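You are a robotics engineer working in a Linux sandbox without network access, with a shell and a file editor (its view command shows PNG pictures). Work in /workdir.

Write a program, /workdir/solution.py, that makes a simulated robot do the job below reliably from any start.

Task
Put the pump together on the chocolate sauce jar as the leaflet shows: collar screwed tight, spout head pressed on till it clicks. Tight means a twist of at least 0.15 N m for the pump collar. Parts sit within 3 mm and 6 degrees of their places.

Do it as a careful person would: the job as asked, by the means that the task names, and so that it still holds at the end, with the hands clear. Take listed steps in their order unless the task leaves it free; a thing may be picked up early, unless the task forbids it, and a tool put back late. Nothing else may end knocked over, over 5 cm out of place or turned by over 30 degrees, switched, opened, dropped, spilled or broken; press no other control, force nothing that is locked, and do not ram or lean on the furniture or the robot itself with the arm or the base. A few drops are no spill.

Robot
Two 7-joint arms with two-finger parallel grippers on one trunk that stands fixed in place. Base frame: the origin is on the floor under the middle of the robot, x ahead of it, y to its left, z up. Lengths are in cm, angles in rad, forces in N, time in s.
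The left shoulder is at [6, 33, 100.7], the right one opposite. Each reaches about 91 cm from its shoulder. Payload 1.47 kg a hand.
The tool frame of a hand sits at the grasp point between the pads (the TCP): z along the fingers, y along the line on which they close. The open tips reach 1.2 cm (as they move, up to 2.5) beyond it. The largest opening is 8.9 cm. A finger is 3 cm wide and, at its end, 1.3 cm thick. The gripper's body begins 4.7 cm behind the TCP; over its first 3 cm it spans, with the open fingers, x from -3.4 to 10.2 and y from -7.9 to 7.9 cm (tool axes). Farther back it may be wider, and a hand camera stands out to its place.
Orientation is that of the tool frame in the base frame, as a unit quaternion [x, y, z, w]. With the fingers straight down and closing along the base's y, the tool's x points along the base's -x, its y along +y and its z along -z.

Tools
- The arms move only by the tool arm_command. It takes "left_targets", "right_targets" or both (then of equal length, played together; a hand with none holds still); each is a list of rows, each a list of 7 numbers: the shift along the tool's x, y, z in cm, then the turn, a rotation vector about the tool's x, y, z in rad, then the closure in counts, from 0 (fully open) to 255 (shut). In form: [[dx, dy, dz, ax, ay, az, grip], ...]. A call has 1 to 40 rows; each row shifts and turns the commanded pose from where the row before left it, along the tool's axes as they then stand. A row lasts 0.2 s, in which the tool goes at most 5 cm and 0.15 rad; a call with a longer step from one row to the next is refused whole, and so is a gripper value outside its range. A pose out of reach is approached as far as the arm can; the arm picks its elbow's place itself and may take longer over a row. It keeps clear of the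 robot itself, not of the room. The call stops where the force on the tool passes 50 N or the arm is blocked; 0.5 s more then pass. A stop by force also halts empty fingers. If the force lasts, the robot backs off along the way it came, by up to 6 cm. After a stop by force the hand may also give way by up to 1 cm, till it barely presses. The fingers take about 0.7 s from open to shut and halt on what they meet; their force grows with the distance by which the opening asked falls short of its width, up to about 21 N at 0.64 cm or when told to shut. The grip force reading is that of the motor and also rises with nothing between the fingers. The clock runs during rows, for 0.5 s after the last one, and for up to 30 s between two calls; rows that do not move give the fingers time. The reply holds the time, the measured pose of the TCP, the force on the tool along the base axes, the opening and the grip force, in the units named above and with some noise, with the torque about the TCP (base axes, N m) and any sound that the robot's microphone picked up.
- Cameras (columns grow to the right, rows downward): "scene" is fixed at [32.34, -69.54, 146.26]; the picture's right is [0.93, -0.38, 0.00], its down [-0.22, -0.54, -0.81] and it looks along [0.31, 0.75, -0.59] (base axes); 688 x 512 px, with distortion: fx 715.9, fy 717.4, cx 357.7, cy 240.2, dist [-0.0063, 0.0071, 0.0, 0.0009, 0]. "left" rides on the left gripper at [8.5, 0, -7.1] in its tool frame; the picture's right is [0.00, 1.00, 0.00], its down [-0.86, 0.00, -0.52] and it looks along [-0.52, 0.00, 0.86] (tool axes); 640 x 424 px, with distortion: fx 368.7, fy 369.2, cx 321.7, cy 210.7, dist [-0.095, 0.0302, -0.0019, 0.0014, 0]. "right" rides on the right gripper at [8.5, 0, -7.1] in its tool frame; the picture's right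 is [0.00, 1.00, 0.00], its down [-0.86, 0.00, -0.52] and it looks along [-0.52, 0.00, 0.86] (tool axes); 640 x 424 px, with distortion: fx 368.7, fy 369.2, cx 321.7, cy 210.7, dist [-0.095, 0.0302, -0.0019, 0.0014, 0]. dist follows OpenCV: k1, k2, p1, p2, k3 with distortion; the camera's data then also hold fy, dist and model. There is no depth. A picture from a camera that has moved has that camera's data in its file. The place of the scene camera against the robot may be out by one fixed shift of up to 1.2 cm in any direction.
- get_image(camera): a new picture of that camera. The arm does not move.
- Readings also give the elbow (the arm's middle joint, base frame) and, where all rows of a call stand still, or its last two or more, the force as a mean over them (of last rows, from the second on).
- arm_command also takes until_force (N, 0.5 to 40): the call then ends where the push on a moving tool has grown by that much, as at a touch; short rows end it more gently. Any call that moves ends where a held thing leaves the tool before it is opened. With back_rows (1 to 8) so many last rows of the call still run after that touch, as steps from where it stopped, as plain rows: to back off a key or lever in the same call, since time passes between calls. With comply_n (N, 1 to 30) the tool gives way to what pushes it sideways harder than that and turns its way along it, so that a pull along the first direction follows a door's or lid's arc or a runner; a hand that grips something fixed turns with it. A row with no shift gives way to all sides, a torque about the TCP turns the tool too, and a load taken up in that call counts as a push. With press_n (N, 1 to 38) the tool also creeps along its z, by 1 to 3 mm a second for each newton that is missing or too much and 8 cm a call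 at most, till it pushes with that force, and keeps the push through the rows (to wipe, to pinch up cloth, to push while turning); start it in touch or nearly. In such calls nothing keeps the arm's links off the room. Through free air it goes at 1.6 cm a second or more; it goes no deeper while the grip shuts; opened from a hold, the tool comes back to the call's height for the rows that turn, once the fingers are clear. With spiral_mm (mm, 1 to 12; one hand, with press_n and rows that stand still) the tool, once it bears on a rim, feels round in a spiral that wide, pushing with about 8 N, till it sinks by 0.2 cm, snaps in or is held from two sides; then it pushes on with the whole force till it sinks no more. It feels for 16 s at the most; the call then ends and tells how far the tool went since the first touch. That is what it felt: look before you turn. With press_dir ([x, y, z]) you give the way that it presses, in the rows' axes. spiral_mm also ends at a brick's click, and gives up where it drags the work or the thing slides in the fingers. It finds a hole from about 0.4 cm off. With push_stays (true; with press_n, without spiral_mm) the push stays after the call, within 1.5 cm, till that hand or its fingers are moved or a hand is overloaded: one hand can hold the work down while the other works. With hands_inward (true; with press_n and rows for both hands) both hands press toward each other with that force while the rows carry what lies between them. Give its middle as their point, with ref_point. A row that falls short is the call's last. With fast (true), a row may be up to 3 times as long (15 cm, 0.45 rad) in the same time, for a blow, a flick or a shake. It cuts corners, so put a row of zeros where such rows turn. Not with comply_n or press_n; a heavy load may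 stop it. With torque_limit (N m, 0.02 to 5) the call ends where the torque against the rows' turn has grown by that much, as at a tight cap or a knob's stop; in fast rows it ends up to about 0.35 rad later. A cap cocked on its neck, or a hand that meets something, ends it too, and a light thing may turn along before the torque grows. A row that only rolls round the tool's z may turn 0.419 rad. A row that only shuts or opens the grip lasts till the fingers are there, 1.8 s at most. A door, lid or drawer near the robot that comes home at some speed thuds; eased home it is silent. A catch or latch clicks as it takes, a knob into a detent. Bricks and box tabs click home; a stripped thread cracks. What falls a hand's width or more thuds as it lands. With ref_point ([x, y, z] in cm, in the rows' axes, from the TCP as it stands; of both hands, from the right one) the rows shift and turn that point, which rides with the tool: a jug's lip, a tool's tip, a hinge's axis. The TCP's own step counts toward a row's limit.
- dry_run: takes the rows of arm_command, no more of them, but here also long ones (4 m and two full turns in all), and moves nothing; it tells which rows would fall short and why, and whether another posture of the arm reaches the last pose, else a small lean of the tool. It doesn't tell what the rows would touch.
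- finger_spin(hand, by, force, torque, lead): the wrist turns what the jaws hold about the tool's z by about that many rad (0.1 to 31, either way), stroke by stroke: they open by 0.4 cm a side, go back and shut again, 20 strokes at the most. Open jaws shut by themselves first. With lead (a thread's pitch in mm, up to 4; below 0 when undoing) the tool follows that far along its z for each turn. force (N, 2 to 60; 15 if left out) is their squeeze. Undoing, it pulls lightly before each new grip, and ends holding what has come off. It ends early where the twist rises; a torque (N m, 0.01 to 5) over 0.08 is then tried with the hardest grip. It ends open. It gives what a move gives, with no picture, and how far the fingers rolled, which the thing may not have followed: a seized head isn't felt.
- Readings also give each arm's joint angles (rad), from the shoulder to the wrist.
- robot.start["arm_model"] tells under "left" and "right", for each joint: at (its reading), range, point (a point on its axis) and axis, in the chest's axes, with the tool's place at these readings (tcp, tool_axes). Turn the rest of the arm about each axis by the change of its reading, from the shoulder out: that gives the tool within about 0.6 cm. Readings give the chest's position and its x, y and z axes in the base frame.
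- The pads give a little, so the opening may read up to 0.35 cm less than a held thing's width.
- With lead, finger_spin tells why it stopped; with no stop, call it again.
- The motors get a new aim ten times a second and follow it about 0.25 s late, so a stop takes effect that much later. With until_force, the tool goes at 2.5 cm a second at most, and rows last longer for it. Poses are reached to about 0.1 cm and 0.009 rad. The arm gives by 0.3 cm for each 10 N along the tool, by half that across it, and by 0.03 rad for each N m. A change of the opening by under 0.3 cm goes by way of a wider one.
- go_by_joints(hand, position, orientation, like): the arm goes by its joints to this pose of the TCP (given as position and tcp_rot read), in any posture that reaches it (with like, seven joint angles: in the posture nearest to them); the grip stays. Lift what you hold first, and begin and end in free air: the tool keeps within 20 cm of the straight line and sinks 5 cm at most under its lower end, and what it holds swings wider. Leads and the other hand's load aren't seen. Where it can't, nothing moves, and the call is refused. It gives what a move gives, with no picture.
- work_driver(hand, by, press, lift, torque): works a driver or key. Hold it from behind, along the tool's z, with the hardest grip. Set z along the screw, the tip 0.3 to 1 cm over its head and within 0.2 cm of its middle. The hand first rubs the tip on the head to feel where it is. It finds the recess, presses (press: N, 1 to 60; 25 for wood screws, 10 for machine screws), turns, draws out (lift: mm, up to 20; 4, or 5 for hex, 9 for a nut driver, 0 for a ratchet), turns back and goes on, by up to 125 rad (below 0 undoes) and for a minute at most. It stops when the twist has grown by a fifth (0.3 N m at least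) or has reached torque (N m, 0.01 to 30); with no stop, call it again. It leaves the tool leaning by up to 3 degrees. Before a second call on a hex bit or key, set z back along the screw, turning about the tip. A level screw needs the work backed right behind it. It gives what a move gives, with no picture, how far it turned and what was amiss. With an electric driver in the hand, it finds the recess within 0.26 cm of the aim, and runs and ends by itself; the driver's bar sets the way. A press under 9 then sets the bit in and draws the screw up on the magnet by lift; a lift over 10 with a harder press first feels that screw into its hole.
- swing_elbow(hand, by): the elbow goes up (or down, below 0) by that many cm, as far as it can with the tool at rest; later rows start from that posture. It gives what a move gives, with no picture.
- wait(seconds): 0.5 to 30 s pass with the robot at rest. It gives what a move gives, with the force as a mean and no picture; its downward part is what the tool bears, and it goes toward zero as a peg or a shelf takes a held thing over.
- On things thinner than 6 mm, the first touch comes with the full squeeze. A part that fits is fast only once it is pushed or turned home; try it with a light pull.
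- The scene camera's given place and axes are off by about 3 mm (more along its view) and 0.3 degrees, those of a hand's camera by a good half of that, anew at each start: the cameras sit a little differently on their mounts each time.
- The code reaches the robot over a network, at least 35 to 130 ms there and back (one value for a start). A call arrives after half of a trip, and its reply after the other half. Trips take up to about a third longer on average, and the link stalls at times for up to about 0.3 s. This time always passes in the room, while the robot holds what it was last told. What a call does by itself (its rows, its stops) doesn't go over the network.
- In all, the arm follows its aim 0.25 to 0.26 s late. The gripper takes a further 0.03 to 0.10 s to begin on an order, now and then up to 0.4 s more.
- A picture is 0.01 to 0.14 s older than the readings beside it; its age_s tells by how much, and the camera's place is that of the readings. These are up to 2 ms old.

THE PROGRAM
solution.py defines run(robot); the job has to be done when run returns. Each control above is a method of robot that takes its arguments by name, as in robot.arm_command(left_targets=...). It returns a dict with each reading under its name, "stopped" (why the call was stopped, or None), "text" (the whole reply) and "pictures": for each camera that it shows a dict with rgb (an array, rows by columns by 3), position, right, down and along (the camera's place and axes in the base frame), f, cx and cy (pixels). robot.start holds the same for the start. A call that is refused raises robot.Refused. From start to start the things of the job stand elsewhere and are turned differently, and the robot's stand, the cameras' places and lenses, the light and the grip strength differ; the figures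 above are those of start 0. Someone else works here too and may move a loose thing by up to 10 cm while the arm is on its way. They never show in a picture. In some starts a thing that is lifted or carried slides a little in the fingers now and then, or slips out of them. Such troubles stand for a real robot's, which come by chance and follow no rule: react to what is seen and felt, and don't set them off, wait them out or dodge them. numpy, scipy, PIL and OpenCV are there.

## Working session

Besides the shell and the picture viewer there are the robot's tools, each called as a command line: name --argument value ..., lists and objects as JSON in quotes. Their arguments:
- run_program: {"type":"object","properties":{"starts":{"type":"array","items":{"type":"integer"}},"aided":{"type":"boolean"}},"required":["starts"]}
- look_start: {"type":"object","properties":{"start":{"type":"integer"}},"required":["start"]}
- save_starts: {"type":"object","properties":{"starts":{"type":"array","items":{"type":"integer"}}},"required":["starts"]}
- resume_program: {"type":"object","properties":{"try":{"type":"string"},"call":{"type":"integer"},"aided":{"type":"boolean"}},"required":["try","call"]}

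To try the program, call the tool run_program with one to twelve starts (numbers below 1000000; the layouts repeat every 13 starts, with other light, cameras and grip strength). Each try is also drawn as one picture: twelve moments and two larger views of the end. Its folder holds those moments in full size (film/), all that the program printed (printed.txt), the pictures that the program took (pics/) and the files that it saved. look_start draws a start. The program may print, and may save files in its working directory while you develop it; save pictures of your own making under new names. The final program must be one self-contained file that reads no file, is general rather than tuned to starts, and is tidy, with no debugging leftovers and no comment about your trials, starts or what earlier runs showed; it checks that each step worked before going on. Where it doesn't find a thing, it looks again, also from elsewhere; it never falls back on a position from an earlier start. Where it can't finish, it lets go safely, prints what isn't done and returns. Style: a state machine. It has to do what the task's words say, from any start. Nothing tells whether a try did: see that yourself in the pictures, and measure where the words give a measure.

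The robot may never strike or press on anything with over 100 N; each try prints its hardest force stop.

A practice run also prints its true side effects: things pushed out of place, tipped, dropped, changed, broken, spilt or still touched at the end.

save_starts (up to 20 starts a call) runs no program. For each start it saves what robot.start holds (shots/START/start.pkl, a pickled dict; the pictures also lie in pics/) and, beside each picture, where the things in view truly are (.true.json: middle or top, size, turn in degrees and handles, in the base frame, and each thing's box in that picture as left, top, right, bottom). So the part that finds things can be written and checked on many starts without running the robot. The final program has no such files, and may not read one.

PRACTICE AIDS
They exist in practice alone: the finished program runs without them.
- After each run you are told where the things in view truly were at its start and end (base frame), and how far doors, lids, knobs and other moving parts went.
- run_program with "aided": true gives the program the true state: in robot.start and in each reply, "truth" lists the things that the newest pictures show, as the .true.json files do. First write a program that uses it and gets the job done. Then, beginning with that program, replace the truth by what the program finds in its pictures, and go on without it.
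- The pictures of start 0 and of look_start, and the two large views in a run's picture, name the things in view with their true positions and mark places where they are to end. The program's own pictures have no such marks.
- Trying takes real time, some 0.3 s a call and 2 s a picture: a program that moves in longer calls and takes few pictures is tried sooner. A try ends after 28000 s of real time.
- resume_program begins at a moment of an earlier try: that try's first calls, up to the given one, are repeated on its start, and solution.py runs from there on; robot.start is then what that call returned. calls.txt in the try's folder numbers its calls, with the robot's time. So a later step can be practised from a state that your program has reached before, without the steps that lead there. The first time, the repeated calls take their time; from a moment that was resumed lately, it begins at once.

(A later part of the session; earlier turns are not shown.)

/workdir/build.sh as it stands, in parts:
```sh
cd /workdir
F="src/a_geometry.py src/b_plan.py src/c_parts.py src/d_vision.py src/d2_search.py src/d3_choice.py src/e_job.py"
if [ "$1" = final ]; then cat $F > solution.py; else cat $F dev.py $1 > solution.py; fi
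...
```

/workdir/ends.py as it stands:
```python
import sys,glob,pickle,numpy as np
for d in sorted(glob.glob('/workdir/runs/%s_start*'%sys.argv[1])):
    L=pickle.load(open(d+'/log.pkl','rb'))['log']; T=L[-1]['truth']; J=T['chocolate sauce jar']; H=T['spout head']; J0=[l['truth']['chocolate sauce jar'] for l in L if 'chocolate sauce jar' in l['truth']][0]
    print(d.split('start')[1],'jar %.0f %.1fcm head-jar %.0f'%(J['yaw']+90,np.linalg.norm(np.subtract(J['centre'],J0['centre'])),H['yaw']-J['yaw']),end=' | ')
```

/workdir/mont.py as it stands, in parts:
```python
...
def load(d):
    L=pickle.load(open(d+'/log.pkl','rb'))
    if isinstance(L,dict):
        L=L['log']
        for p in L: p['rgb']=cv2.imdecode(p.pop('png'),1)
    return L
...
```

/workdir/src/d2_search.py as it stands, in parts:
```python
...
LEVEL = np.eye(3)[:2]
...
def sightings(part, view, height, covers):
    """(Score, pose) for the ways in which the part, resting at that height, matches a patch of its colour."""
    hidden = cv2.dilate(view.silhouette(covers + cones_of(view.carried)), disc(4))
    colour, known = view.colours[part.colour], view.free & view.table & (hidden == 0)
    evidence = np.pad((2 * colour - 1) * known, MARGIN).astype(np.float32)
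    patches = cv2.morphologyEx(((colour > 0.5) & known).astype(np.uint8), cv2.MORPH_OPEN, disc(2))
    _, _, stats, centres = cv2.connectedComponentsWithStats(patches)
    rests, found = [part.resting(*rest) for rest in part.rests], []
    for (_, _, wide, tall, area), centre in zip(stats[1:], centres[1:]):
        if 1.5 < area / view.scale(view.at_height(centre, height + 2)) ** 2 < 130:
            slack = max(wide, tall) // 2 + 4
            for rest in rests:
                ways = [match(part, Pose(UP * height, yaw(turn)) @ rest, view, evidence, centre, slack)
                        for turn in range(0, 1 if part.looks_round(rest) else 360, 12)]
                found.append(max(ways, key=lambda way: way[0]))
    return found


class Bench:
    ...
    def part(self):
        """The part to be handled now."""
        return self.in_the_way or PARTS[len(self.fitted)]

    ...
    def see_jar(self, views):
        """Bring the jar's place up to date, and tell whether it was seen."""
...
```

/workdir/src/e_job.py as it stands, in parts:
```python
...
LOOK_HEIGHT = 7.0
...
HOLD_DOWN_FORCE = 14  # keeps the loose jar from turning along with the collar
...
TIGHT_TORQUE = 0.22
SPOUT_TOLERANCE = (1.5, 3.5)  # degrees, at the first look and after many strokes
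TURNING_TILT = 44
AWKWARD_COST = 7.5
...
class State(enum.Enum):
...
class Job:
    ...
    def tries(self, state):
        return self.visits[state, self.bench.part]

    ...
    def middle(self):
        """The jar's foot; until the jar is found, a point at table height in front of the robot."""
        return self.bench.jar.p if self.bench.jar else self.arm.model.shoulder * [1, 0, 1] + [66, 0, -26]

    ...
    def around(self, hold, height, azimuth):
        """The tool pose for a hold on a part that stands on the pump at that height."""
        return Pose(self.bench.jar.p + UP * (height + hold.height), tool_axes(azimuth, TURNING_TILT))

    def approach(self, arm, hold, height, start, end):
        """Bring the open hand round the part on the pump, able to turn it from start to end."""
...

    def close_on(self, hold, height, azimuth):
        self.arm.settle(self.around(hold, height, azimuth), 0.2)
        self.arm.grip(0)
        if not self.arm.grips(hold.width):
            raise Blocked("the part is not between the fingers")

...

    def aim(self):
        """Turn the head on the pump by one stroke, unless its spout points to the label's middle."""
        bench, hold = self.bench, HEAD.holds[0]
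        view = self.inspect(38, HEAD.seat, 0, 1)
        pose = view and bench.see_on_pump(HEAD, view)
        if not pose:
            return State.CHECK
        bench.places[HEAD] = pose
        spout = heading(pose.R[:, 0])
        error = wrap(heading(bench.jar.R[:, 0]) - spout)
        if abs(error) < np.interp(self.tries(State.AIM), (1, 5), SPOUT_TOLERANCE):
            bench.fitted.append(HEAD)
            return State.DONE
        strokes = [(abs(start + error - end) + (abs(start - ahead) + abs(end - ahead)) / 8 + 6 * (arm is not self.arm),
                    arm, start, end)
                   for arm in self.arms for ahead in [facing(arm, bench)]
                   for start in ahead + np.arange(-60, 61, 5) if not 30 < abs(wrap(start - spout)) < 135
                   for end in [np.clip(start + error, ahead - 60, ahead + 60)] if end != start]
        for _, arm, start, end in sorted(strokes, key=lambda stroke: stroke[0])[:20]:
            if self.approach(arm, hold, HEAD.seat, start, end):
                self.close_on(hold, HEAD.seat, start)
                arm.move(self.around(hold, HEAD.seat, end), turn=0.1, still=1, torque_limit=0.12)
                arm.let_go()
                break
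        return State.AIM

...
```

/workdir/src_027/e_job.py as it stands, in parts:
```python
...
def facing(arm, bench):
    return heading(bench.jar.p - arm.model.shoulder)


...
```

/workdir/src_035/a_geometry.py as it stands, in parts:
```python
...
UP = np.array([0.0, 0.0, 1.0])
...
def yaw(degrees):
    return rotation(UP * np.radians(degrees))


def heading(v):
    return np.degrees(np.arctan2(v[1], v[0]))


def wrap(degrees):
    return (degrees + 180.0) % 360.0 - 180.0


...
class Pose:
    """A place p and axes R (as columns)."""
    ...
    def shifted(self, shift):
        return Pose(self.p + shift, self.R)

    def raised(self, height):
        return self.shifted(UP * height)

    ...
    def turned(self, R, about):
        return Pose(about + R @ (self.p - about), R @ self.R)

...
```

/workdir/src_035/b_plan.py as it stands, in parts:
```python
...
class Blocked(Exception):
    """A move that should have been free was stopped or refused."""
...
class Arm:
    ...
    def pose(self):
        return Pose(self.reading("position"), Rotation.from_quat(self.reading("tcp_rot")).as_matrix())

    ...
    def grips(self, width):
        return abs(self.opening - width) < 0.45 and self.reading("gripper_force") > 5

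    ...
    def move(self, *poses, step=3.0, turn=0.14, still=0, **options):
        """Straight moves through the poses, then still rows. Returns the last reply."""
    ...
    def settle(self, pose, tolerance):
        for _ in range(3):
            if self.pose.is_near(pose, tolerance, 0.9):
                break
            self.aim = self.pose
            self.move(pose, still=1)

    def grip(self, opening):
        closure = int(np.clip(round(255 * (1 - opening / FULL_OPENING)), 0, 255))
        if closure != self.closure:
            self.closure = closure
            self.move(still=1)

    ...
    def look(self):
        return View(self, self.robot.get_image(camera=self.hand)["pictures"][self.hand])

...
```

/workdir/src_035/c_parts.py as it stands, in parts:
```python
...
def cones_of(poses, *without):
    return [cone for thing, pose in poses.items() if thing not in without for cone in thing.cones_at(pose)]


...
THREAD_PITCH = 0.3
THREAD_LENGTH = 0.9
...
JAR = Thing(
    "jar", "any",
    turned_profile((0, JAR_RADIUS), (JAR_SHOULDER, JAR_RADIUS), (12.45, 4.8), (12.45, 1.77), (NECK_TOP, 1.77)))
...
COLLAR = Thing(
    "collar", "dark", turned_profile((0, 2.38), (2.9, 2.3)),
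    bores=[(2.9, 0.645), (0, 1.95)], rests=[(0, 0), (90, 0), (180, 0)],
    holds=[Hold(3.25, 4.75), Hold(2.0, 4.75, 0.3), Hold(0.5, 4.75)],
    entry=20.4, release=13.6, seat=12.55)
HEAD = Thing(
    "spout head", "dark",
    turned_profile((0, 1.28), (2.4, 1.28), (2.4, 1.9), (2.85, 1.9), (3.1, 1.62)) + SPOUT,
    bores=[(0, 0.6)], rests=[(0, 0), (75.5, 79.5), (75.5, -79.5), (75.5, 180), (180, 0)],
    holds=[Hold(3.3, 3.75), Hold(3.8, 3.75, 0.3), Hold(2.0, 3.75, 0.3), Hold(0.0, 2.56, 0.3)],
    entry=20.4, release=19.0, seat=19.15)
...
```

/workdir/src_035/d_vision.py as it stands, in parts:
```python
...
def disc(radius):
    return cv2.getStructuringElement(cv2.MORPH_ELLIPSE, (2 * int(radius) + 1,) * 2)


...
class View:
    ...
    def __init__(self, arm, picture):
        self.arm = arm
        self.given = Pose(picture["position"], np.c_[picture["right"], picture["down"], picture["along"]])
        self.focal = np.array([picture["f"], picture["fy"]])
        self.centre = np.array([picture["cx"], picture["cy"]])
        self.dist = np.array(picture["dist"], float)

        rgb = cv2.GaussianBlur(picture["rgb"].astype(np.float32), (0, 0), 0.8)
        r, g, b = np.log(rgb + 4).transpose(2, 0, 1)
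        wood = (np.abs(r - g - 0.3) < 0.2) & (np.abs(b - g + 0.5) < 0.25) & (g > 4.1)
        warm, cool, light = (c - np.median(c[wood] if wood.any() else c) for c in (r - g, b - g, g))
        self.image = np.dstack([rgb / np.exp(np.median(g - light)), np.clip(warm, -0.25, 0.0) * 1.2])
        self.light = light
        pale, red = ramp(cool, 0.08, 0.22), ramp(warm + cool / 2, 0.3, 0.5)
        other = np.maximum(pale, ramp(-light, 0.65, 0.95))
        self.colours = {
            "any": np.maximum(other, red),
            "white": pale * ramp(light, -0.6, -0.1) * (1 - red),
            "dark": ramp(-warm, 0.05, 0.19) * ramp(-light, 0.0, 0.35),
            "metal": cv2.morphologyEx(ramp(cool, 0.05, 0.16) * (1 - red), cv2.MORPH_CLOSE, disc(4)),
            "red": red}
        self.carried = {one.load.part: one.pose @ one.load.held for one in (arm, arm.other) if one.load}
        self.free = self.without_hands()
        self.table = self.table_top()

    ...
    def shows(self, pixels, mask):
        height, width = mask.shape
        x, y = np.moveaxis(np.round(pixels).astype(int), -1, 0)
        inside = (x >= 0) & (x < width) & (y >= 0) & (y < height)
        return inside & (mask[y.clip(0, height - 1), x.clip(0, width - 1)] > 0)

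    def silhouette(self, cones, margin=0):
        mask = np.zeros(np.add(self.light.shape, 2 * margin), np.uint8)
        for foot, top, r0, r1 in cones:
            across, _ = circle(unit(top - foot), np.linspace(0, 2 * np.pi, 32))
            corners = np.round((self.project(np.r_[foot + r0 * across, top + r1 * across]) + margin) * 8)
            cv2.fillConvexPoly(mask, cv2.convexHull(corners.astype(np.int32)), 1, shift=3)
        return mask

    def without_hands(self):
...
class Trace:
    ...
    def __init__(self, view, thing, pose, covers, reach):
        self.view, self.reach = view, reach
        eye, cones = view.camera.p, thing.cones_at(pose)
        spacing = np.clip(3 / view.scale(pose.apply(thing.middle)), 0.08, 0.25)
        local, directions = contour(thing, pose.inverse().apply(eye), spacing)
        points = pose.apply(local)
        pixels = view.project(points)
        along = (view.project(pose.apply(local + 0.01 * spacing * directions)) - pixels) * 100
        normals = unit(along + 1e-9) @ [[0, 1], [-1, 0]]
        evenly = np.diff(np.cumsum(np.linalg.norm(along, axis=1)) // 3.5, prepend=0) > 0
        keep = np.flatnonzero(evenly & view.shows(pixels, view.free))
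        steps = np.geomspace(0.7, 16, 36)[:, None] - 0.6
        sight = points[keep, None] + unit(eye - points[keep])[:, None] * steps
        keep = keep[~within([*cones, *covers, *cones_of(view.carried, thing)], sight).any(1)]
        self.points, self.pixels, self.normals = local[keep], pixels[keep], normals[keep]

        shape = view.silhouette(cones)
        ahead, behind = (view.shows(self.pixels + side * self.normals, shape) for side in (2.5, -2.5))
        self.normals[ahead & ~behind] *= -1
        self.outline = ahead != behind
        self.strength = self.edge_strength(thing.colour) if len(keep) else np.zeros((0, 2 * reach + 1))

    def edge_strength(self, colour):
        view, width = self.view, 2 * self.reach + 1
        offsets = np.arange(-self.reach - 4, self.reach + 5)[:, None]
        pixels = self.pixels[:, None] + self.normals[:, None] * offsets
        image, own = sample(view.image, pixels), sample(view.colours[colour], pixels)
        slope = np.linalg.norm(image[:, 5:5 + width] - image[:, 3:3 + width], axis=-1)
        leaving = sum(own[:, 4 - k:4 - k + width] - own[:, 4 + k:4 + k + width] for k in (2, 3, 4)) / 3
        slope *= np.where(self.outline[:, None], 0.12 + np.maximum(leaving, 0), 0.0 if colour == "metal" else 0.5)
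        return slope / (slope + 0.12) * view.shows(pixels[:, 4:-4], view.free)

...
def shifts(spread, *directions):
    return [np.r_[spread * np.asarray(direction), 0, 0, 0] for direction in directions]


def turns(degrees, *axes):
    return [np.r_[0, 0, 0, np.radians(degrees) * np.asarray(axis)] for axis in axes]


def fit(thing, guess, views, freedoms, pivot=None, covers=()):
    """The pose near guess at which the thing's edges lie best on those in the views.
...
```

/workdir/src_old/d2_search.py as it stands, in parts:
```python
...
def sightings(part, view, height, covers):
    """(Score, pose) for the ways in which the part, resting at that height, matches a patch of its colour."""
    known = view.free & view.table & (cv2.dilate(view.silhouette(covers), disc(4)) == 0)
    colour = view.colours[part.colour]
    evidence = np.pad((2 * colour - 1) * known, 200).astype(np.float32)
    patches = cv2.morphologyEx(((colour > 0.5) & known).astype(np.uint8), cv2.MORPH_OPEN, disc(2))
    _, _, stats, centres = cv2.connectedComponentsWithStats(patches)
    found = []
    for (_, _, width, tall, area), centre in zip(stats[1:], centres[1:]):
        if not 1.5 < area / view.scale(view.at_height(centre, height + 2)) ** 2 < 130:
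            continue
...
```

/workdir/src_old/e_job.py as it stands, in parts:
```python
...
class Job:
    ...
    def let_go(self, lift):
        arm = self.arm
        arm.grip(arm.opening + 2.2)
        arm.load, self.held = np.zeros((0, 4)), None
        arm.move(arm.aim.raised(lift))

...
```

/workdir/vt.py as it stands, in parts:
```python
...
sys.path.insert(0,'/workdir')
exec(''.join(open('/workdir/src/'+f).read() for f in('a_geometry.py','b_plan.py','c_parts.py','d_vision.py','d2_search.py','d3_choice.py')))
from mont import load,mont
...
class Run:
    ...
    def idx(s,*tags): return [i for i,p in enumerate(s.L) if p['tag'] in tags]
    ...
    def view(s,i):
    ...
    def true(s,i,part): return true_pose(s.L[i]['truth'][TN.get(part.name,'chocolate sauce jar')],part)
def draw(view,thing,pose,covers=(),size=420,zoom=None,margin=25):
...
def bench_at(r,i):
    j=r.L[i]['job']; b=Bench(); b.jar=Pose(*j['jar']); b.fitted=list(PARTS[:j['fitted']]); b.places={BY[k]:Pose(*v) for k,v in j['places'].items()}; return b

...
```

run_program --starts '[101,102,103,104,105,106,107,108,109,110,111,112]' --aided true

```text
start 101: the program ran to its end; ended at 690 s after 435 calls; force stops 0; side effects: none; picture: runs/036_start101/film.png
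truly, at the start (base frame, cm): pump barrel middle [73.6, 21.2, 76.3], turned -123.0 degrees; pump spring middle [60.7, 15.0, 76.8], turned -13.0 degrees; pump plunger middle [62.5, 10.0, 79.0], turned -90.0 degrees; pump collar middle [59.0, -19.0, 76.2], turned 139.0 degrees; spout head middle [69.2, -34.0, 76.3], turned 96.0 degrees; chocolate sauce jar middle [69.5, -4.0, 81.7], turned -90.0 degrees
truly, at the end (base frame, cm): pump plunger middle [70.1, -4.4, 90.9], turned -135.0 degrees; pump collar middle [70.0, -4.4, 88.8], turned 151.0 degrees; spout head middle [67.8, -4.2, 95.4], turned -95.0 degrees
sur cal PICK0 . PICK1 . PICK2 . PICK3 . scr che PICK4 . aim aim

start 102: the program ran to its end; ended at 796 s after 492 calls; force stops 0; side effects: none; picture: runs/036_start102/film.png
truly, at the start (base frame, cm): pump barrel middle [57.4, -3.8, 76.3], turned -180.0 degrees; pump spring middle [67.2, 25.9, 76.8], turned -35.0 degrees; pump plunger middle [62.5, 10.0, 79.0], turned -90.0 degrees; pump collar middle [73.3, -19.0, 76.2], turned -118.0 degrees; spout head middle [56.2, -21.4, 76.3], turned 51.0 degrees; chocolate sauce jar middle [69.5, -4.0, 81.7], turned -90.0 degrees
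truly, at the end (base frame, cm): pump plunger middle [69.2, -3.9, 90.9], turned -130.0 degrees; pump collar middle [69.2, -3.9, 88.8], turned -116.0 degrees; spout head middle [67.0, -3.7, 95.5], turned -95.0 degrees
sur cal PICK0 . PICK1 . PICK2 . PICK3 . scr che PICK4 sur PICK4 . aim aim

start 103: the program ran to its end; ended at 712 s after 439 calls; force stops 0; side effects: none; picture: runs/036_start103/film.png
truly, at the start (base frame, cm): pump barrel middle [61.6, 3.3, 76.2], turned -80.0 degrees; pump spring middle [64.5, -4.6, 76.8], turned -178.0 degrees; pump plunger middle [67.5, 10.0, 79.0], turned -90.0 degrees; pump collar middle [71.1, -15.1, 76.2], turned -109.0 degrees; spout head middle [75.0, -25.8, 76.3], turned 105.0 degrees
truly, at the end (base frame, cm): pump plunger middle [74.7, -4.1, 90.9], turned -62.0 degrees; pump collar middle [74.7, -4.1, 88.8], turned -140.0 degrees; spout head middle [72.5, -3.8, 95.5], turned -98.0 degrees
sur cal PICK0 . PICK1 . PICK2 . PICK3 . scr che PICK4 . aim aim

start 104: the program ran to its end; ended at 711 s after 433 calls; force stops 0; side effects: none; picture: runs/036_start104/film.png
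truly, at the start (base frame, cm): pump barrel middle [67.7, -9.6, 76.3], turned 143.0 degrees; pump spring middle [55.9, 9.7, 76.8], turned -17.0 degrees; pump plunger middle [62.5, 20.0, 79.0], turned -90.0 degrees; pump collar middle [73.6, -24.6, 76.2], turned -16.0 degrees; spout head middle [56.0, 3.3, 76.3], turned -75.0 degrees; chocolate sauce jar middle [69.5, 6.0, 81.7], turned -90.0 degrees
truly, at the end (base frame, cm): pump plunger middle [70.0, 6.0, 90.9], turned -124.0 degrees; pump collar middle [70.1, 6.1, 88.8], turned 2.0 degrees; spout head middle [67.5, 6.3, 95.4], turned -97.0 degrees
sur cal PICK0 . PICK1 . PICK2 . PICK3 . scr che PICK4 PICK4 . aim aim

start 105: the program ran to its end; ended at 730 s after 451 calls; force stops 0; side effects: none; picture: runs/036_start105/film.png
truly, at the start (base frame, cm): pump barrel middle [69.2, 30.6, 76.3], turned -115.0 degrees; pump spring middle [68.4, 19.3, 76.8], turned -32.0 degrees; pump plunger middle [67.5, 15.0, 79.0], turned -90.0 degrees; pump collar middle [61.6, 12.2, 76.2], turned -50.0 degrees; spout head middle [65.7, -25.6, 76.3], turned -11.0 degrees
truly, at the end (base frame, cm): pump plunger middle [74.3, 1.2, 90.9], turned -125.0 degrees; pump collar middle [74.3, 1.2, 88.8], turned -86.0 degrees; spout head middle [72.1, 1.4, 95.5], turned -96.0 degrees
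sur cal PICK0 . PICK1 . PICK2 . PICK3 . scr che PICK4 sur PICK4 . aim aim

start 106: the program ran to its end; ended at 722 s after 446 calls; force stops 0; side effects: none; picture: runs/036_start106/film.png
truly, at the start (base frame, cm): pump barrel middle [62.0, 26.6, 76.3], turned -122.0 degrees; pump spring middle [61.0, 19.5, 76.8], turned 99.0 degrees; pump plunger middle [67.5, 20.0, 79.0], turned -90.0 degrees; pump collar middle [71.9, -19.2, 76.2], turned -12.0 degrees; spout head middle [62.1, 5.5, 76.3], turned 110.0 degrees
truly, at the end (base frame, cm): pump plunger middle [75.1, 5.9, 90.9], turned 162.0 degrees; pump collar middle [75.1, 5.9, 88.8], turned 4.0 degrees; spout head middle [72.8, 6.1, 95.5], turned -95.0 degrees
sur cal PICK0 car ali car ali car ali car ali . PICK1 . PICK2 . PICK3 . scr che PICK4 . aim aim

start 107: the program ran to its end; ended at 666 s after 403 calls; force stops 0; side effects: none; picture: runs/036_start107/film.png
truly, at the start (base frame, cm): pump barrel middle [67.8, 27.6, 76.3], turned 44.0 degrees; pump spring middle [55.1, 10.4, 76.8], turned 111.0 degrees; pump plunger middle [62.5, 15.0, 79.0], turned -90.0 degrees; pump collar middle [56.9, -2.2, 76.2], turned 125.0 degrees; spout head middle [63.0, -25.1, 76.3], turned -132.0 degrees; chocolate sauce jar middle [69.5, 1.0, 81.7], turned -90.0 degrees
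truly, at the end (base frame, cm): pump plunger middle [70.1, 0.8, 90.9], turned -127.0 degrees; pump collar middle [70.0, 0.8, 88.8], turned 140.0 degrees; spout head middle [67.9, 1.1, 95.4], turned -97.0 degrees
sur cal PICK0 . PICK1 . PICK2 . PICK3 . scr che PICK4 . aim aim

start 108: the program ran to its end; ended at 691 s after 449 calls; force stops 0; side effects: none; picture: runs/036_start108/film.png
truly, at the start (base frame, cm): pump barrel middle [57.0, -4.8, 76.3], turned -168.0 degrees; pump spring middle [74.1, 10.5, 76.8], turned 99.0 degrees; pump plunger middle [62.5, 15.0, 79.0], turned -90.0 degrees; pump collar middle [68.7, -18.8, 76.2], turned 135.0 degrees; spout head middle [71.7, -30.8, 76.3], turned -92.0 degrees; chocolate sauce jar middle [69.5, 1.0, 81.7], turned -90.0 degrees
truly, at the end (base frame, cm): pump plunger middle [69.5, 1.0, 90.9], turned -128.0 degrees; pump collar middle [69.4, 1.0, 88.8], turned 149.0 degrees; spout head middle [67.3, 1.2, 95.5], turned -97.0 degrees
sur cal PICK0 . PICK1 . PICK2 . PICK3 . scr che PICK4 . aim aim

start 109: the program ran to its end; ended at 684 s after 445 calls; force stops 0; side effects: none; picture: runs/036_start109/film.png
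truly, at the start (base frame, cm): pump barrel middle [57.0, -8.5, 76.2], turned -75.0 degrees; pump spring middle [59.0, 26.9, 76.8], turned -86.0 degrees; pump plunger middle [62.5, 10.0, 79.0], turned -90.0 degrees; pump collar middle [66.7, -25.4, 76.2], turned -136.0 degrees; spout head middle [55.8, -23.2, 76.3], turned -177.0 degrees
truly, at the end (base frame, cm): pump plunger middle [69.2, -4.1, 90.9], turned -129.0 degrees; pump collar middle [69.2, -4.0, 88.8], turned -157.0 degrees; spout head middle [67.0, -3.8, 95.5], turned -97.0 degrees
sur cal PICK0 . PICK1 . PICK2 . PICK3 . scr che PICK4 . aim

start 110: the program ran to its end; ended at 739 s after 440 calls; force stops 0; side effects: none; picture: runs/036_start110/film.png
truly, at the start (base frame, cm): pump barrel middle [63.3, 46.8, 76.3], turned -58.0 degrees; pump spring middle [74.8, 36.9, 76.8], turned -3.0 degrees; pump plunger middle [62.5, 30.0, 79.0], turned -90.0 degrees; pump collar middle [77.8, 1.4, 76.2], turned 52.0 degrees; spout head middle [69.8, -7.9, 76.3], turned 90.0 degrees
truly, at the end (base frame, cm): pump plunger middle [69.2, 15.3, 90.9], turned -69.0 degrees; pump collar middle [69.1, 15.3, 88.8], turned -7.0 degrees; spout head middle [67.0, 15.9, 95.5], turned -108.0 degrees
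sur cal PICK0 car ali ins . PICK1 . PICK2 . PICK3 . scr che PICK4 . aim aim

start 111: the program ran to its end; ended at 770 s after 482 calls; force stops 0; side effects: none; picture: runs/036_start111/film.png
truly, at the start (base frame, cm): pump barrel middle [68.3, 34.4, 76.3], turned 148.0 degrees; pump spring middle [58.2, 18.8, 76.8], turned 135.0 degrees; pump plunger middle [62.5, 25.0, 79.0], turned -90.0 degrees; pump collar middle [81.3, -7.3, 76.2], turned -165.0 degrees; spout head middle [56.0, 8.8, 76.3], turned -92.0 degrees; chocolate sauce jar middle [69.5, 11.0, 81.7], turned -90.0 degrees; sauce pump board middle [73.5, 11.0, 76.1], turned -90.0 degrees
truly, at the end (base frame, cm): pump plunger middle [69.1, 10.9, 90.9], turned -113.0 degrees; pump collar middle [69.1, 10.9, 88.8], turned -142.0 degrees; spout head middle [66.8, 11.1, 95.4], turned -93.0 degrees
sur cal PICK0 bac che sur PICK0 . PICK1 . PICK2 . PICK3 . scr che PICK4 . aim

start 112: the program ran to its end; ended at 802 s after 486 calls; force stops 0; side effects: none; picture: runs/036_start112/film.png
truly, at the start (base frame, cm): pump barrel middle [63.7, -1.2, 76.3], turned -151.0 degrees; pump spring middle [61.6, 15.1, 76.8], turned 160.0 degrees; pump plunger middle [67.5, 15.0, 79.0], turned -90.0 degrees; pump collar middle [73.0, -9.8, 76.2], turned 88.0 degrees; spout head middle [63.7, -12.3, 76.3], turned 102.0 degrees; chocolate sauce jar middle [74.5, 1.0, 81.7], turned -90.0 degrees
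truly, at the end (base frame, cm): pump plunger middle [74.0, 0.5, 90.9], turned -148.0 degrees; pump collar middle [74.0, 0.5, 88.8], turned 54.0 degrees; spout head middle [71.8, 0.8, 95.4], turned -100.0 degrees
sur cal PICK0 . PICK1 . PICK2 . PICK3 . scr che PICK4 car bac che sur PICK4 . aim aim
```

```bash
cd /workdir && python3 ends.py 036; echo; python3 - <<'E'
import pickle,glob,numpy as np
np.set_printoptions(precision=2,suppress=True,linewidth=200)
for d in sorted(glob.glob('/workdir/runs/03[236]_start*')):
    T=pickle.load(open(d+'/log.pkl','rb'))['log'][-1]['truth']; J=T['chocolate sauce jar']; H=T['spout head']; P=T['pump plunger']
    if H['centre'][2]<95: continue
    a=np.radians(H['yaw']-90); e=np.array(H['centre'][:2])-J['centre'][:2]-2.2*np.array([np.cos(a),np.sin(a)])
    print(d[-12:].split('/')[-1].replace('_start',':'),'%.2f t%s/%s'%(np.linalg.norm(e),H['tilt'],P['tilt']),end=' | ')
E
echo; grep -A40 "STATE PRESS" runs/036_start104/trace.txt | grep -v "go_by" | cut -c1-200 | head -30; sed -n '/STATE AIM/,$p' runs/036_start104/trace.txt | grep -v "go_by" | cut -c1-170 | tail -22
```

```text
101 jar -5 0.6cm head-jar 0 | 102 jar -5 0.3cm head-jar 0 | 103 jar -8 0.2cm head-jar 0 | 104 jar -7 0.6cm head-jar 0 | 105 jar -6 0.3cm head-jar 0 | 106 jar -5 0.6cm head-jar 0 | 107 jar -6 0.5cm head-jar -1 | 108 jar -6 0.1cm head-jar -1 | 109 jar -8 0.3cm head-jar 1 | 110 jar -17 0.8cm head-jar -1 | 111 jar -3 0.4cm head-jar 0 | 112 jar -10 0.7cm head-jar 0 | 
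032:10 0.02 t3/0 | 032:11 0.09 t2/0 | 032:13 0.72 t22/0 | 032:23 0.04 t1/0 | 032:3 0.11 t2/0 | 032:4 0.11 t2/0 | 032:6 0.03 t1/0 | 033:23 0.02 t2/0 | 033:26 0.07 t2/0 | 033:27 0.04 t3/0 | 033:28 0.03 t1/0 | 033:29 0.05 t2/0 | 033:30 0.09 t2/0 | 033:31 0.07 t2/0 | 033:32 0.06 t2/0 | 033:33 0.10 t2/0 | 033:34 0.11 t2/0 | 033:35 0.05 t1/0 | 033:36 0.08 t3/0 | 036:101 0.01 t2/0 | 036:102 0.01 t2/0 | 036:103 0.02 t1/0 | 036:104 0.42 t4/3 | 036:105 0.03 t2/0 | 036:106 0.11 t1/0 | 036:107 0.09 t3/0 | 036:108 0.11 t2/0 | 036:109 0.07 t2/0 | 036:110 0.08 t2/0 | 036:111 0.13 t3/0 | 036:112 0.09 t2/0 | 
STATE PRESS spout head call 398
  #399 t=645.7 arm_c l 12 {'press_n': 18} [70.2   5.85 97.19] az -23.0 tilt 46.0 F [-2.5, 2.8, 18.0] M [0.06, 0.09, 0.03] w 3.75 27.7 heard: snap
  #400 t=647.2 arm_c l 1  [70.26  5.86 97.17] az -23.1 tilt 45.9 F [0.0, 0.0, 0.2] M [-0.01, -0.03, 0.0] w 5.74 0.0
  #401 t=648.4 arm_c l 3  [ 70.26   5.95 100.2 ] az -23.1 tilt 45.0 F [0.1, 0.5, -0.1] M [-0.01, -0.04, 0.04] w 5.74 0.1
  #402 t=649.4 arm_c l 2  [ 70.1    5.91 101.72] az -23.0 tilt 45.7 F [-0.5, 0.7, 0.1] M [-0.01, 0.0, -0.02] w 5.74 0.0
STATE CHECK spout head call 402
  #410 t=659.5 arm_c r 1  [ 42.05 -41.95 106.88] az -0.1 tilt 30.0 F [0.0, 0.0, 0.8] M [0.03, 0.0, -0.01] w 8.88 0.1
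  #411 t=661.1 arm_c l 2  [ 70.18   6.04 105.62] az -23.0 tilt 45.6 F [-0.2, 0.2, -0.3] M [0.0, 0.01, 0.01] w 5.74 0.0
  #415 t=666.8 arm_c l 5  [63.77 16.16 95.96] az -57.8 tilt 74.9 F [0.2, 0.0, 0.3] M [0.0, 0.0, -0.01] w 5.74 0.0
  #416 t=668.0 arm_c l 1  [63.78 16.17 95.96] az -57.7 tilt 74.9 F [0.6, -0.4, 0.2] M [-0.01, 0.02, -0.03] w 8.9 0.1
  #417 pic 39 left check
  > see_jar True [70.11  5.99 74.82] ERR [ 0.01 -0.11  0.07] tilt 0/0 yaw 179/173 cpu 0.2
  > see_on_pump spout head proud -0.07 ERR [ 0.01 -0.07 -0.04] tilt 0/2 yaw 176/177 cpu 7.7
  > see_label True 172.9 ERR [ 0.01 -0.11  0.07] tilt 0/0 yaw 173/173 cpu 0.0
STATE AIM spout head call 417
  #421 t=681.1 arm_c l 1  [ 65.36   8.06 106.96] az -22.8 tilt 38.1 F [0.5, 0.7, 0.7] M [-0.03, 0.01, -0.02] w 8.9 0.0
  #422 pic 40 left aim
  > see_jar True [70.1   6.   74.82] ERR [-0.   -0.1   0.07] tilt 0/0 yaw 173/173 cpu 0.2
  > see_on_pump spout head proud -0.11 ERR [-0.   -0.04 -0.09] tilt 0/2 yaw 177/177 cpu 5.8
  #423 t=688.5 arm_c l 1  [ 65.36   8.05 106.97] az -22.8 tilt 38.1 F [0.0, -0.3, 0.7] M [0.01, 0.0, -0.02] w 5.68 0.0
  #424 t=690.0 arm_c l 3  [ 70.11   5.95 104.23] az -22.8 tilt 43.9 F [-0.2, -0.2, -0.3] M [0.02, 0.03, 0.0] w 5.68 0.1
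  #425 t=693.4 arm_c l 7 {'until_force': 5} [70.12  6.02 97.27] az -22.9 tilt 43.9 F [-0.1, -0.7, -0.6] M [-0.02, -0.02, 0.01] w 5.68 0.1
  #426 t=695.1 arm_c l 1  [70.1   5.98 97.3 ] az -22.9 tilt 43.9 F [0.1, 0.3, -0.8] M [0.01, 0.0, 0.0] w 3.78 28.2
  #427 t=696.1 arm_c l 2 {'torque_limit': 0.12} [70.1   6.   97.31] az -27.3 tilt 44.0 F [-0.1, 0.3, -1.3] M [0.06, 0.04, 0.03] w 3.78 27.6
  #428 t=697.1 arm_c l 1  [70.15  5.98 97.35] az -27.3 tilt 44.0 F [0.2, 0.0, 0.5] M [0.01, -0.02, -0.01] w 5.79 0.2
  #429 t=698.3 arm_c l 3  [ 70.18   5.99 101.92] az -27.3 tilt 44.0 F [0.3, 0.0, 0.0] M [-0.03, -0.01, -0.01] w 5.79 0.0
STATE AIM spout head call 429
  #430 t=699.9 arm_c l 4  [ 65.32   7.98 106.92] az -22.8 tilt 38.0 F [-0.2, 0.3, -0.1] M [0.05, 0.0, 0.02] w 5.79 0.1
STATE AIM spout head call 417
  #421 t=681.1 arm_c l 1  [ 65.36   8.06 106.96] az -22.8 tilt 38.1 F [0.5, 0.7, 0.7] M [-0.03, 0.01, -0.02] w 8.9 0.0
  #422 pic 40 left aim
  > see_jar True [70.1   6.   74.82] ERR [-0.   -0.1   0.07] tilt 0/0 yaw 173/173 cpu 0.2
  > see_on_pump spout head proud -0.11 ERR [-0.   -0.04 -0.09] tilt 0/2 yaw 177/177 cpu 5.8
  #423 t=688.5 arm_c l 1  [ 65.36   8.05 106.97] az -22.8 tilt 38.1 F [0.0, -0.3, 0.7] M [0.01, 0.0, -0.02] w 5.68 0.0
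  #424 t=690.0 arm_c l 3  [ 70.11   5.95 104.23] az -22.8 tilt 43.9 F [-0.2, -0.2, -0.3] M [0.02, 0.03, 0.0] w 5.68 0.1
  #425 t=693.4 arm_c l 7 {'until_force': 5} [70.12  6.02 97.27] az -22.9 tilt 43.9 F [-0.1, -0.7, -0.6] M [-0.02, -0.02, 0.01] w 5.68 0.1
  #426 t=695.1 arm_c l 1  [70.1   5.98 97.3 ] az -22.9 tilt 43.9 F [0.1, 0.3, -0.8] M [0.01, 0.0, 0.0] w 3.78 28.2
  #427 t=696.1 arm_c l 2 {'torque_limit': 0.12} [70.1   6.   97.31] az -27.3 tilt 44.0 F [-0.1, 0.3, -1.3] M [0.06, 0.04, 0.03] w 3.78 27.6
  #428 t=697.1 arm_c l 1  [70.15  5.98 97.35] az -27.3 tilt 44.0 F [0.2, 0.0, 0.5] M [0.01, -0.02, -0.01] w 5.79 0.2
  #429 t=698.3 arm_c l 3  [ 70.18   5.99 101.92] az -27.3 tilt 44.0 F [0.3, 0.0, 0.0] M [-0.03, -0.01, -0.01] w 5.79 0.0
STATE AIM spout head call 429
  #430 t=699.9 arm_c l 4  [ 65.32   7.98 106.92] az -22.8 tilt 38.0 F [-0.2, 0.3, -0.1] M [0.05, 0.0, 0.02] w 5.79 0.1
  #431 t=701.1 arm_c l 1  [ 65.33   7.98 106.92] az -22.8 tilt 38.0 F [-0.4, -0.1, 0.1] M [-0.03, 0.01, -0.02] w 8.88 0.0
  #432 pic 41 left aim
  > see_jar True [70.11  6.01 74.82] ERR [ 0.01 -0.09  0.07] tilt 0/0 yaw 173/173 cpu 0.2
  > see_on_pump spout head proud 0.00 ERR [-0.04  0.02  0.13] tilt 0/4 yaw 173/173 cpu 5.8
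  #433 t=711.1 arm_c l 15  [ 41.98  41.96 106.76] az 0.0 tilt 30.1 F [0.2, 0.1, 0.3] M [0.02, 0.0, 0.02] w 8.88 0.0
```

```bash
cd /workdir && grep "STATE\|  >\|!!\|INHAND" runs/036_start106/trace.txt | cut -c1-150 | sed -n '/STATE CARRY barrel/,/STATE INSERT/p' | grep -v "see_jar\|STATE CARRY" | head -30
```

```text
STATE ALIGN barrel call 67
  #68 pic 9 left align INHAND ('barrel', array([-2.88,  0.06,  2.18]), 0)
  #78 pic 10 right align INHAND ('barrel', array([-2.87,  0.03,  2.23]), 0)
STATE ALIGN barrel call 79
  #80 pic 11 left align INHAND ('barrel', array([-2.93, -0.01,  2.25]), 0)
  #83 pic 12 right align INHAND ('barrel', array([-2.89,  0.05,  2.21]), 0)
STATE ALIGN barrel call 84
  #85 pic 13 left align INHAND ('barrel', array([-2.87,  0.01,  2.2 ]), 0)
  #88 pic 14 right align INHAND ('barrel', array([-2.88,  0.02,  2.18]), 0)
STATE ALIGN barrel call 89
  #90 pic 15 left align INHAND ('barrel', array([-2.87, -0.03,  2.16]), 0)
  #93 pic 16 right align INHAND ('barrel', array([-2.88,  0.08,  2.18]), 0)
STATE ALIGN barrel call 94
  #95 pic 17 left align INHAND ('barrel', array([-2.84,  0.05,  2.23]), 0)
  #98 pic 18 right align INHAND ('barrel', array([-2.9 , -0.  ,  2.18]), 0)
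  #99 pic 19 left align INHAND ('barrel', array([-2.9 , -0.  ,  2.18]), 0)
  > see_in_hand change [ 0.02 -0.01 -0.02] ERR [ 0.01 -0.02  0.04] tilt 0/0 yaw -21/-21 cpu 0.4
STATE INSERT barrel call 99
```

```bash
cd /workdir && grep "STATE\|  >\|!!" runs/036_start106/trace.txt | cut -c1-150 | sed -n '/STATE CARRY barrel/,/STATE INSERT/p' | grep "see_jar" | head -10;  sed -n '/STATE SCREW/,/STATE CHECK/p' runs/036_start110/trace.txt | grep "torque_limit\|see_jar" | sed 's/arm_c//; s/{.*}//; s/tilt [0-9./]*//' | cut -c1-125; cat > t17.py <<'E'
exec(open('/workdir/vt.py').read())
r=Run('/workdir/runs/036_start106'); ims=[]
for i in (9,11):
    v=r.view(i); b=bench_at(r,i); P=b.jar; b.see_jar([v]); cov=cones_of(b.poses,JAR)
    for Q in (r.true(i,JAR),b.jar):
        f=fit(JAR,Q,[v],shifts(.1,*LEVEL),covers=cov); print(i,f.pose.p,'%.2f %.2f'%(f.support,f.detail),len(f.traces[0].points)); ims.append(draw(v,JAR,f.pose,cov,size=330))
cv2.imwrite('v/a.png',np.hstack(ims)[...,::-1])
E
python3 t17.py
```

```text
  > see_jar True [73.26  5.85 74.79] ERR [-1.24 -0.15  0.04] tilt 0/0 yaw -178/-180 cpu 0.1
  > see_jar True [74.54  6.   74.79] ERR [0.04 0.   0.04] tilt 0/0 yaw -178/-180 cpu 0.4
  > see_jar True [73.25  5.85 74.79] ERR [-1.25 -0.15  0.04] tilt 0/0 yaw -178/-180 cpu 0.1
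  > see_jar True [74.54  6.01 74.79] ERR [0.04 0.01 0.04] tilt 0/0 yaw -178/-180 cpu 0.4
  > see_jar True [73.34  5.84 74.79] ERR [-1.16 -0.16  0.04] tilt 0/0 yaw -178/-180 cpu 0.1
  > see_jar True [74.55  6.01 74.79] ERR [0.05 0.01 0.04] tilt 0/0 yaw -178/-180 cpu 0.4
  > see_jar True [73.34  5.82 74.79] ERR [-1.16 -0.18  0.04] tilt 0/0 yaw -178/-180 cpu 0.1
  > see_jar True [74.56  6.01 74.79] ERR [0.06 0.01 0.04] tilt 0/0 yaw -178/-180 cpu 0.4
  > see_jar False [74.56  6.01 74.79] ERR [0.06 0.01 0.04] tilt 0/0 yaw -178/-180 cpu 0.6
  > see_jar True [74.57  5.99 74.79] ERR [ 0.07 -0.01  0.04] tilt 0/0 yaw -178/-180 cpu 0.4
  > see_jar True [69.56 16.   74.8 ] ERR [ 0.06 -0.    0.05]  yaw -179/-180 cpu 0.2
  #281 t=420.8  l 16  [69.4  16.2  91.44] az -60.1  F [-2.7, -0.4, 0.0] M [0.23, -0.15, 0.05] w 4.64 23.8
  #286 t=431.9  l 16  [69.37 15.93 91.46] az -60.6  F [-2.1, -2.3, 0.0] M [0.19, -0.12, -0.03] w 4.64 24.0
  #291 t=443.0  l 16  [69.51 15.86 91.43] az -60.4  F [-4.4, -0.6, -0.3] M [-0.02, 0.05, 0.01] w 4.63 23.5
  > see_jar True [69.44 15.99 74.8 ] ERR [ 0.04 -0.01  0.05]  yaw -179/175 cpu 0.3
  #297 t=455.1  l 16  [69.42 16.   91.32] az -60.4  F [-0.2, 1.8, -0.2] M [-0.01, 0.02, -0.04] w 4.62 24.2
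  #302 t=466.1  l 16  [69.42 15.99 91.15] az -60.1  F [-1.2, -2.6, 1.7] M [0.03, -0.06, 0.02] w 4.64 23.7
  #308 t=478.9  l 16  [68.99 15.75 91.16] az -60.3  F [-1.5, -1.8, -2.1] M [0.13, -0.03, 0.03] w 4.62 23.9
  > see_jar True [69.06 15.59 74.8 ] ERR [ 0.06 -0.01  0.05]  yaw -179/172 cpu 0.2
  #314 t=490.9  l 16  [69.04 15.53 91.16] az -60.2  F [-0.7, -1.7, 1.2] M [0.25, -0.12, 0.02] w 4.64 23.7
  #319 t=502.4  l 16  [69.08 15.65 90.75] az -60.3  F [-1.3, -1.1, -3.1] M [0.28, 0.03, 0.03] w 4.63 23.9
  #324 t=514.4  l 16  [69.02 15.66 90.8 ] az -60.0  F [1.1, 1.5, -4.3] M [0.21, 0.0, -0.03] w 4.63 23.2
  > see_jar True [69.15 15.44 74.8 ] ERR [ 0.05 -0.06  0.05]  yaw -179/166 cpu 0.2
  #330 t=526.8  l 16  [69.05 15.38 90.74] az -60.3  F [0.5, 1.0, -2.5] M [0.13, 0.13, -0.05] w 4.65 23.6
  #336 t=538.9  l 16  [68.88 15.49 90.71] az -59.9  F [0.0, 0.9, 0.3] M [0.2, 0.06, -0.03] w 4.64 23.6
  #341 t=547.1  l 2  [69.11 15.38 90.69] az 20.1  F [2.0, -1.2, 0.1] M [0.03, -0.01, 0.01] w 4.65 23.9
  > see_jar True [68.96 15.32 74.8 ] ERR [0.06 0.02 0.05]  yaw -179/164 cpu 0.2
  #348 t=562.9  l 40  [69.08 15.22 90.54] az -37.8  F [-1.6, 2.8, 13.4] M [-0.05, 0.12, 0.0] w 4.76 23.7
  #354 t=576.4  l 40  [69.01 15.29 90.67] az -0.9  F [0.0, 0.1, 0.1] M [-0.02, 0.02, -0.07] w 4.76 24.0 stopped in row 19 (le
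  #360 t=585.3  l 18  [69.08 15.31 90.47] az 28.5  F [0.0, -0.7, 1.1] M [0.01, -0.02, 0.0] w 4.74 24.1 stopped in row 4 (left
9 [74.58  6.03 74.8 ] 0.06 0.74 65
9 [73.26  5.84 74.79] 0.67 0.55 55
11 [74.57  6.04 74.8 ] 0.03 0.68 68
11 [73.24  5.85 74.79] 0.76 0.50 51
```

View /workdir/v/a.png

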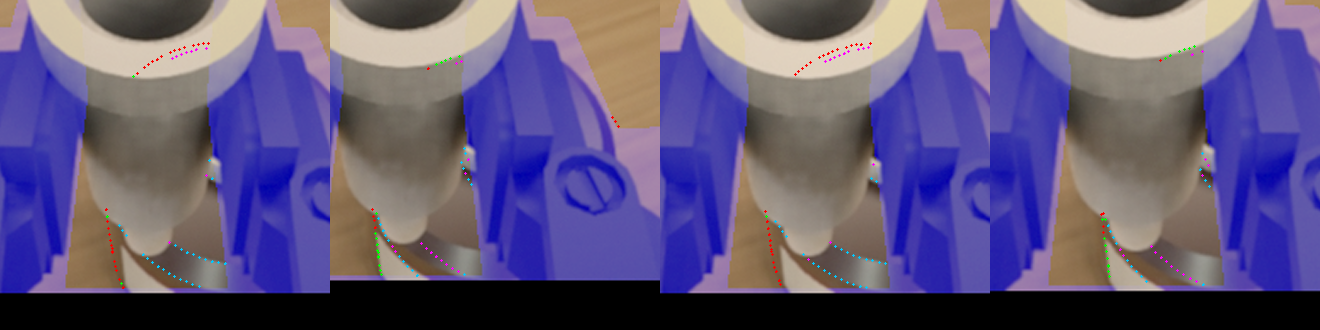

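```bash
cd /workdir && cp -r src src_036 && python3 - <<'E'
def sub(f,a,b):
    p='src/'+f if '/' not in f else f; s=open(p).read(); assert s.count(a)==1,(f,a,s.count(a)); open(p,'w').write(s.replace(a,b))
sub('d_vision.py','''        self.free = self.without_hands()
''','''        self.past_hands = self.without_hands()
        self.free = self.past_hands & (cv2.dilate(self.silhouette(cones_of(self.carried)), disc(3)) == 0)
''')
sub('d_vision.py','''        self.view, self.reach = view, reach
''','''        self.view, self.reach = view, reach
        self.free = view.past_hands if thing in view.carried else view.free
''')
sub('d_vision.py','evenly & view.shows(pixels, view.free))','evenly & view.shows(pixels, self.free))')
sub('d_vision.py','[*cones, *covers, *cones_of(view.carried, thing)], sight)','[*cones, *covers], sight)')
sub('d_vision.py','view.shows(pixels[:, 4:-4], view.free)','view.shows(pixels[:, 4:-4], self.free)')
sub('d2_search.py','view.silhouette(covers + cones_of(view.carried))','view.silhouette(covers)')
s=open('src/e_job.py').read()
a=s.index('    def close_on('); b=s.index('    def aim(')
s=s[:a]+'''    def close_on(self, hold, tool):
        self.arm.settle(tool, 0.2)
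        self.arm.grip(0)
        if not self.arm.grips(hold.width):
            raise Blocked("the part is not between the fingers")

    def screw(self):
        """Turn the collar down by strokes, briskly while the thread runs free, till two in a row meet the torque."""
        bench, hold = self.bench, COLLAR.holds[0]
        height = bench.places[COLLAR].p[2] - bench.floor
        free = THREAD_LENGTH / THREAD_PITCH * 360 - 80 if height > COLLAR.seat + 0.6 else 0
        if not any(self.approach(arm, hold, height, facing(arm, bench) + 45, facing(arm, bench) - 45)
                   for arm in (self.arm, self.arm.other)):
            return State.CHECK
        arm, start, stops = self.arm, facing(self.arm, bench) + 45, 0
        for stroke in range(26):
            arm.grip(hold.width + 1.9)
            arm.move(arm.aim.raised(1.5), self.around(hold, height + 1.5, start), still=1)
            if stroke % 3 == 0:
                bench.see_jar([arm.look()])
            self.close_on(hold, self.around(hold, height, start))
            press = {"press_n": HOLD_DOWN_FORCE, "press_dir": (arm.pose.R.T @ -UP).tolist()}
            arm.move(still=5, push_stays=True, **press)
            turn, pace = (12, 0.012) if stops else (min(free, 90), 0.1) if free > 15 else (68, 0.03)
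            reply = arm.move(arm.aim.turned(yaw(-turn), arm.aim.p), turn=pace, torque_limit=TIGHT_TORQUE, **press)
            stops, free = (stops + 1, 0) if reply["stopped"] else (0, free - turn)
            height = max(COLLAR.seat, height - wrap(start - arm.pose.azimuth) / 360 * THREAD_PITCH)
            self.tight = stops == 2
            if self.tight:
                break
        arm.let_go(LOOK_HEIGHT)
        return State.CHECK

'''+s[b:]
open('src/e_job.py','w').write(s)
sub('e_job.py','''        """Turn the head on the pump by one stroke, unless its spout points to the label's middle."""''','''        """Set the head right by one stroke, unless it stands straight with its spout to the label's middle."""''')
sub('e_job.py','''        spout = heading(pose.R[:, 0])
''','''        spout, lean = heading(pose.R[:, 0]), (pose.p - bench.jar.p) * [1, 1, 0]
''')
sub('e_job.py','''        if abs(error) < np.interp(self.tries(State.AIM), (1, 5), SPOUT_TOLERANCE):
''','''        slack = np.interp(self.tries(State.AIM), (1, 5), (1, 2))
        if abs(error) < SPOUT_TOLERANCE * slack and np.linalg.norm(lean) < LEAN_TOLERANCE * slack:
''')
sub('e_job.py','SPOUT_TOLERANCE = (1.5, 3.5)  # degrees, at the first look and after many strokes\n','SPOUT_TOLERANCE = 1.5\nLEAN_TOLERANCE = 0.18\n')
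sub('e_job.py','self.close_on(hold, HEAD.seat, start)','self.close_on(hold, self.around(hold, HEAD.seat, start).shifted(lean))')
E
cat > t18.py <<'E'
exec(open('/workdir/vt.py').read())
out=[]
for d in sorted(glob.glob('/workdir/runs/03[36]_start*'))[int(sys.argv[1])::2]:
  r=Run(d); I=r.idx('align')
  for i in I:
    L=r.L[i]
    if L['cam'] not in L['job']['loads'] or (i-1 in I and r.L[i-1]['cam']!=L['cam'] and r.L[i-1]['call']==L['call']-1): continue
    v=r.view(i); b=bench_at(r,i); T=r.true(i,JAR); f=fit(JAR,b.jar,[v],shifts(.4,*LEVEL),covers=cones_of(b.poses,JAR))
    out.append((b.part.name,d[-8:],i,f.good,f.support,sum(t.outline.sum() for t in f.traces),np.linalg.norm((f.pose.p-T.p)[:2])))
  for i in r.idx('screw')[:2]:
    v=r.view(i); b=bench_at(r,i); T=r.true(i,JAR); f=fit(JAR,b.jar,[v],shifts(.4,*LEVEL),covers=cones_of(b.poses,JAR))
    out.append(('screw',d[-8:],i,f.good,f.support,sum(t.outline.sum() for t in f.traces),np.linalg.norm((f.pose.p-T.p)[:2])))
  for i in r.idx('aim'):
    v=r.view(i); b=bench_at(r,i); b.see_jar([v]); P=b.places[HEAD]
    f=fit(HEAD,Pose(b.jar.p+UP*HEAD.seat,r.true(i,HEAD).R),[v],shifts(.4,UP)+shifts(.15,*LEVEL)+turns(10,UP),covers=cones_of(b.poses,HEAD))
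    out.append(('aim',d[-8:],i,f.good,f.support,np.linalg.norm((r.true(i,HEAD).p-r.true(i,JAR).p)[:2]),np.linalg.norm((f.pose.p-b.jar.p)[:2])))
pickle.dump(out,open('/tmp/C%s'%sys.argv[1],'wb'))
E
(python3 t18.py 0 & python3 t18.py 1; wait) 2>&1 | tail; python3 - <<'E'
import pickle,numpy as np
np.set_printoptions(precision=2,suppress=True,linewidth=200)
O=pickle.load(open('/tmp/C0','rb'))+pickle.load(open('/tmp/C1','rb'))
for k in sorted({o[0] for o in O}):
    A=np.array([o[3:] for o in O if o[0]==k],float); print(k,len(A),'good',A[:,0].sum(),*[np.percentile(A[:,j],[0,50,90,100]) for j in(1,2,3)])
print([(o[0],o[1],o[2],o[3],round(o[4],2),o[5],round(o[6],2)) for o in O if o[6]>.22 and o[3]])
E
```

```text
aim 43 good 43.0 [0.71 0.82 0.88 0.9 ] [0.   0.08 0.11 0.42] [0.01 0.07 0.13 0.47]
barrel 30 good 14.0 [0.   0.4  0.79 0.83] [ 0.  10.  41.5 48. ] [0.   0.07 0.41 0.96]
collar 27 good 27.0 [0.98 1.   1.   1.  ] [43. 80. 83. 84.] [0.02 0.06 0.08 0.1 ]
plunger 24 good 24.0 [0.88 1.   1.   1.  ] [ 91.  102.5 106.7 111. ] [0.01 0.04 0.09 0.12]
screw 48 good 48.0 [0.98 1.   1.   1.  ] [85. 92. 95. 97.] [0.01 0.08 0.13 0.17]
spout head 24 good 24.0 [1. 1. 1. 1.] [ 74.   84.5  87.4 129. ] [0.01 0.07 0.12 0.12]
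spring 24 good 24.0 [0.89 1.   1.   1.  ] [111. 125. 131. 133.] [0.01 0.05 0.08 0.1 ]
[('barrel', '_start28', 9, np.True_, np.float64(0.5), np.int64(16), np.float64(0.25)), ('aim', 'start104', 41, np.True_, np.float64(0.83), np.float64(0.4219324626367814), np.float64(0.47)), ('barrel', 'start106', 9, np.True_, np.float64(0.61), np.int64(18), np.float64(0.43)), ('barrel', 'start106', 11, np.True_, np.float64(0.67), np.int64(11), np.float64(0.41)), ('barrel', 'start106', 13, np.True_, np.float64(0.56), np.int64(16), np.float64(0.41)), ('barrel', 'start106', 15, np.True_, np.float64(0.77), np.int64(13), np.float64(0.42)), ('barrel', 'start106', 17, np.True_, np.float64(0.83), np.int64(12), np.float64(0.39))]
```

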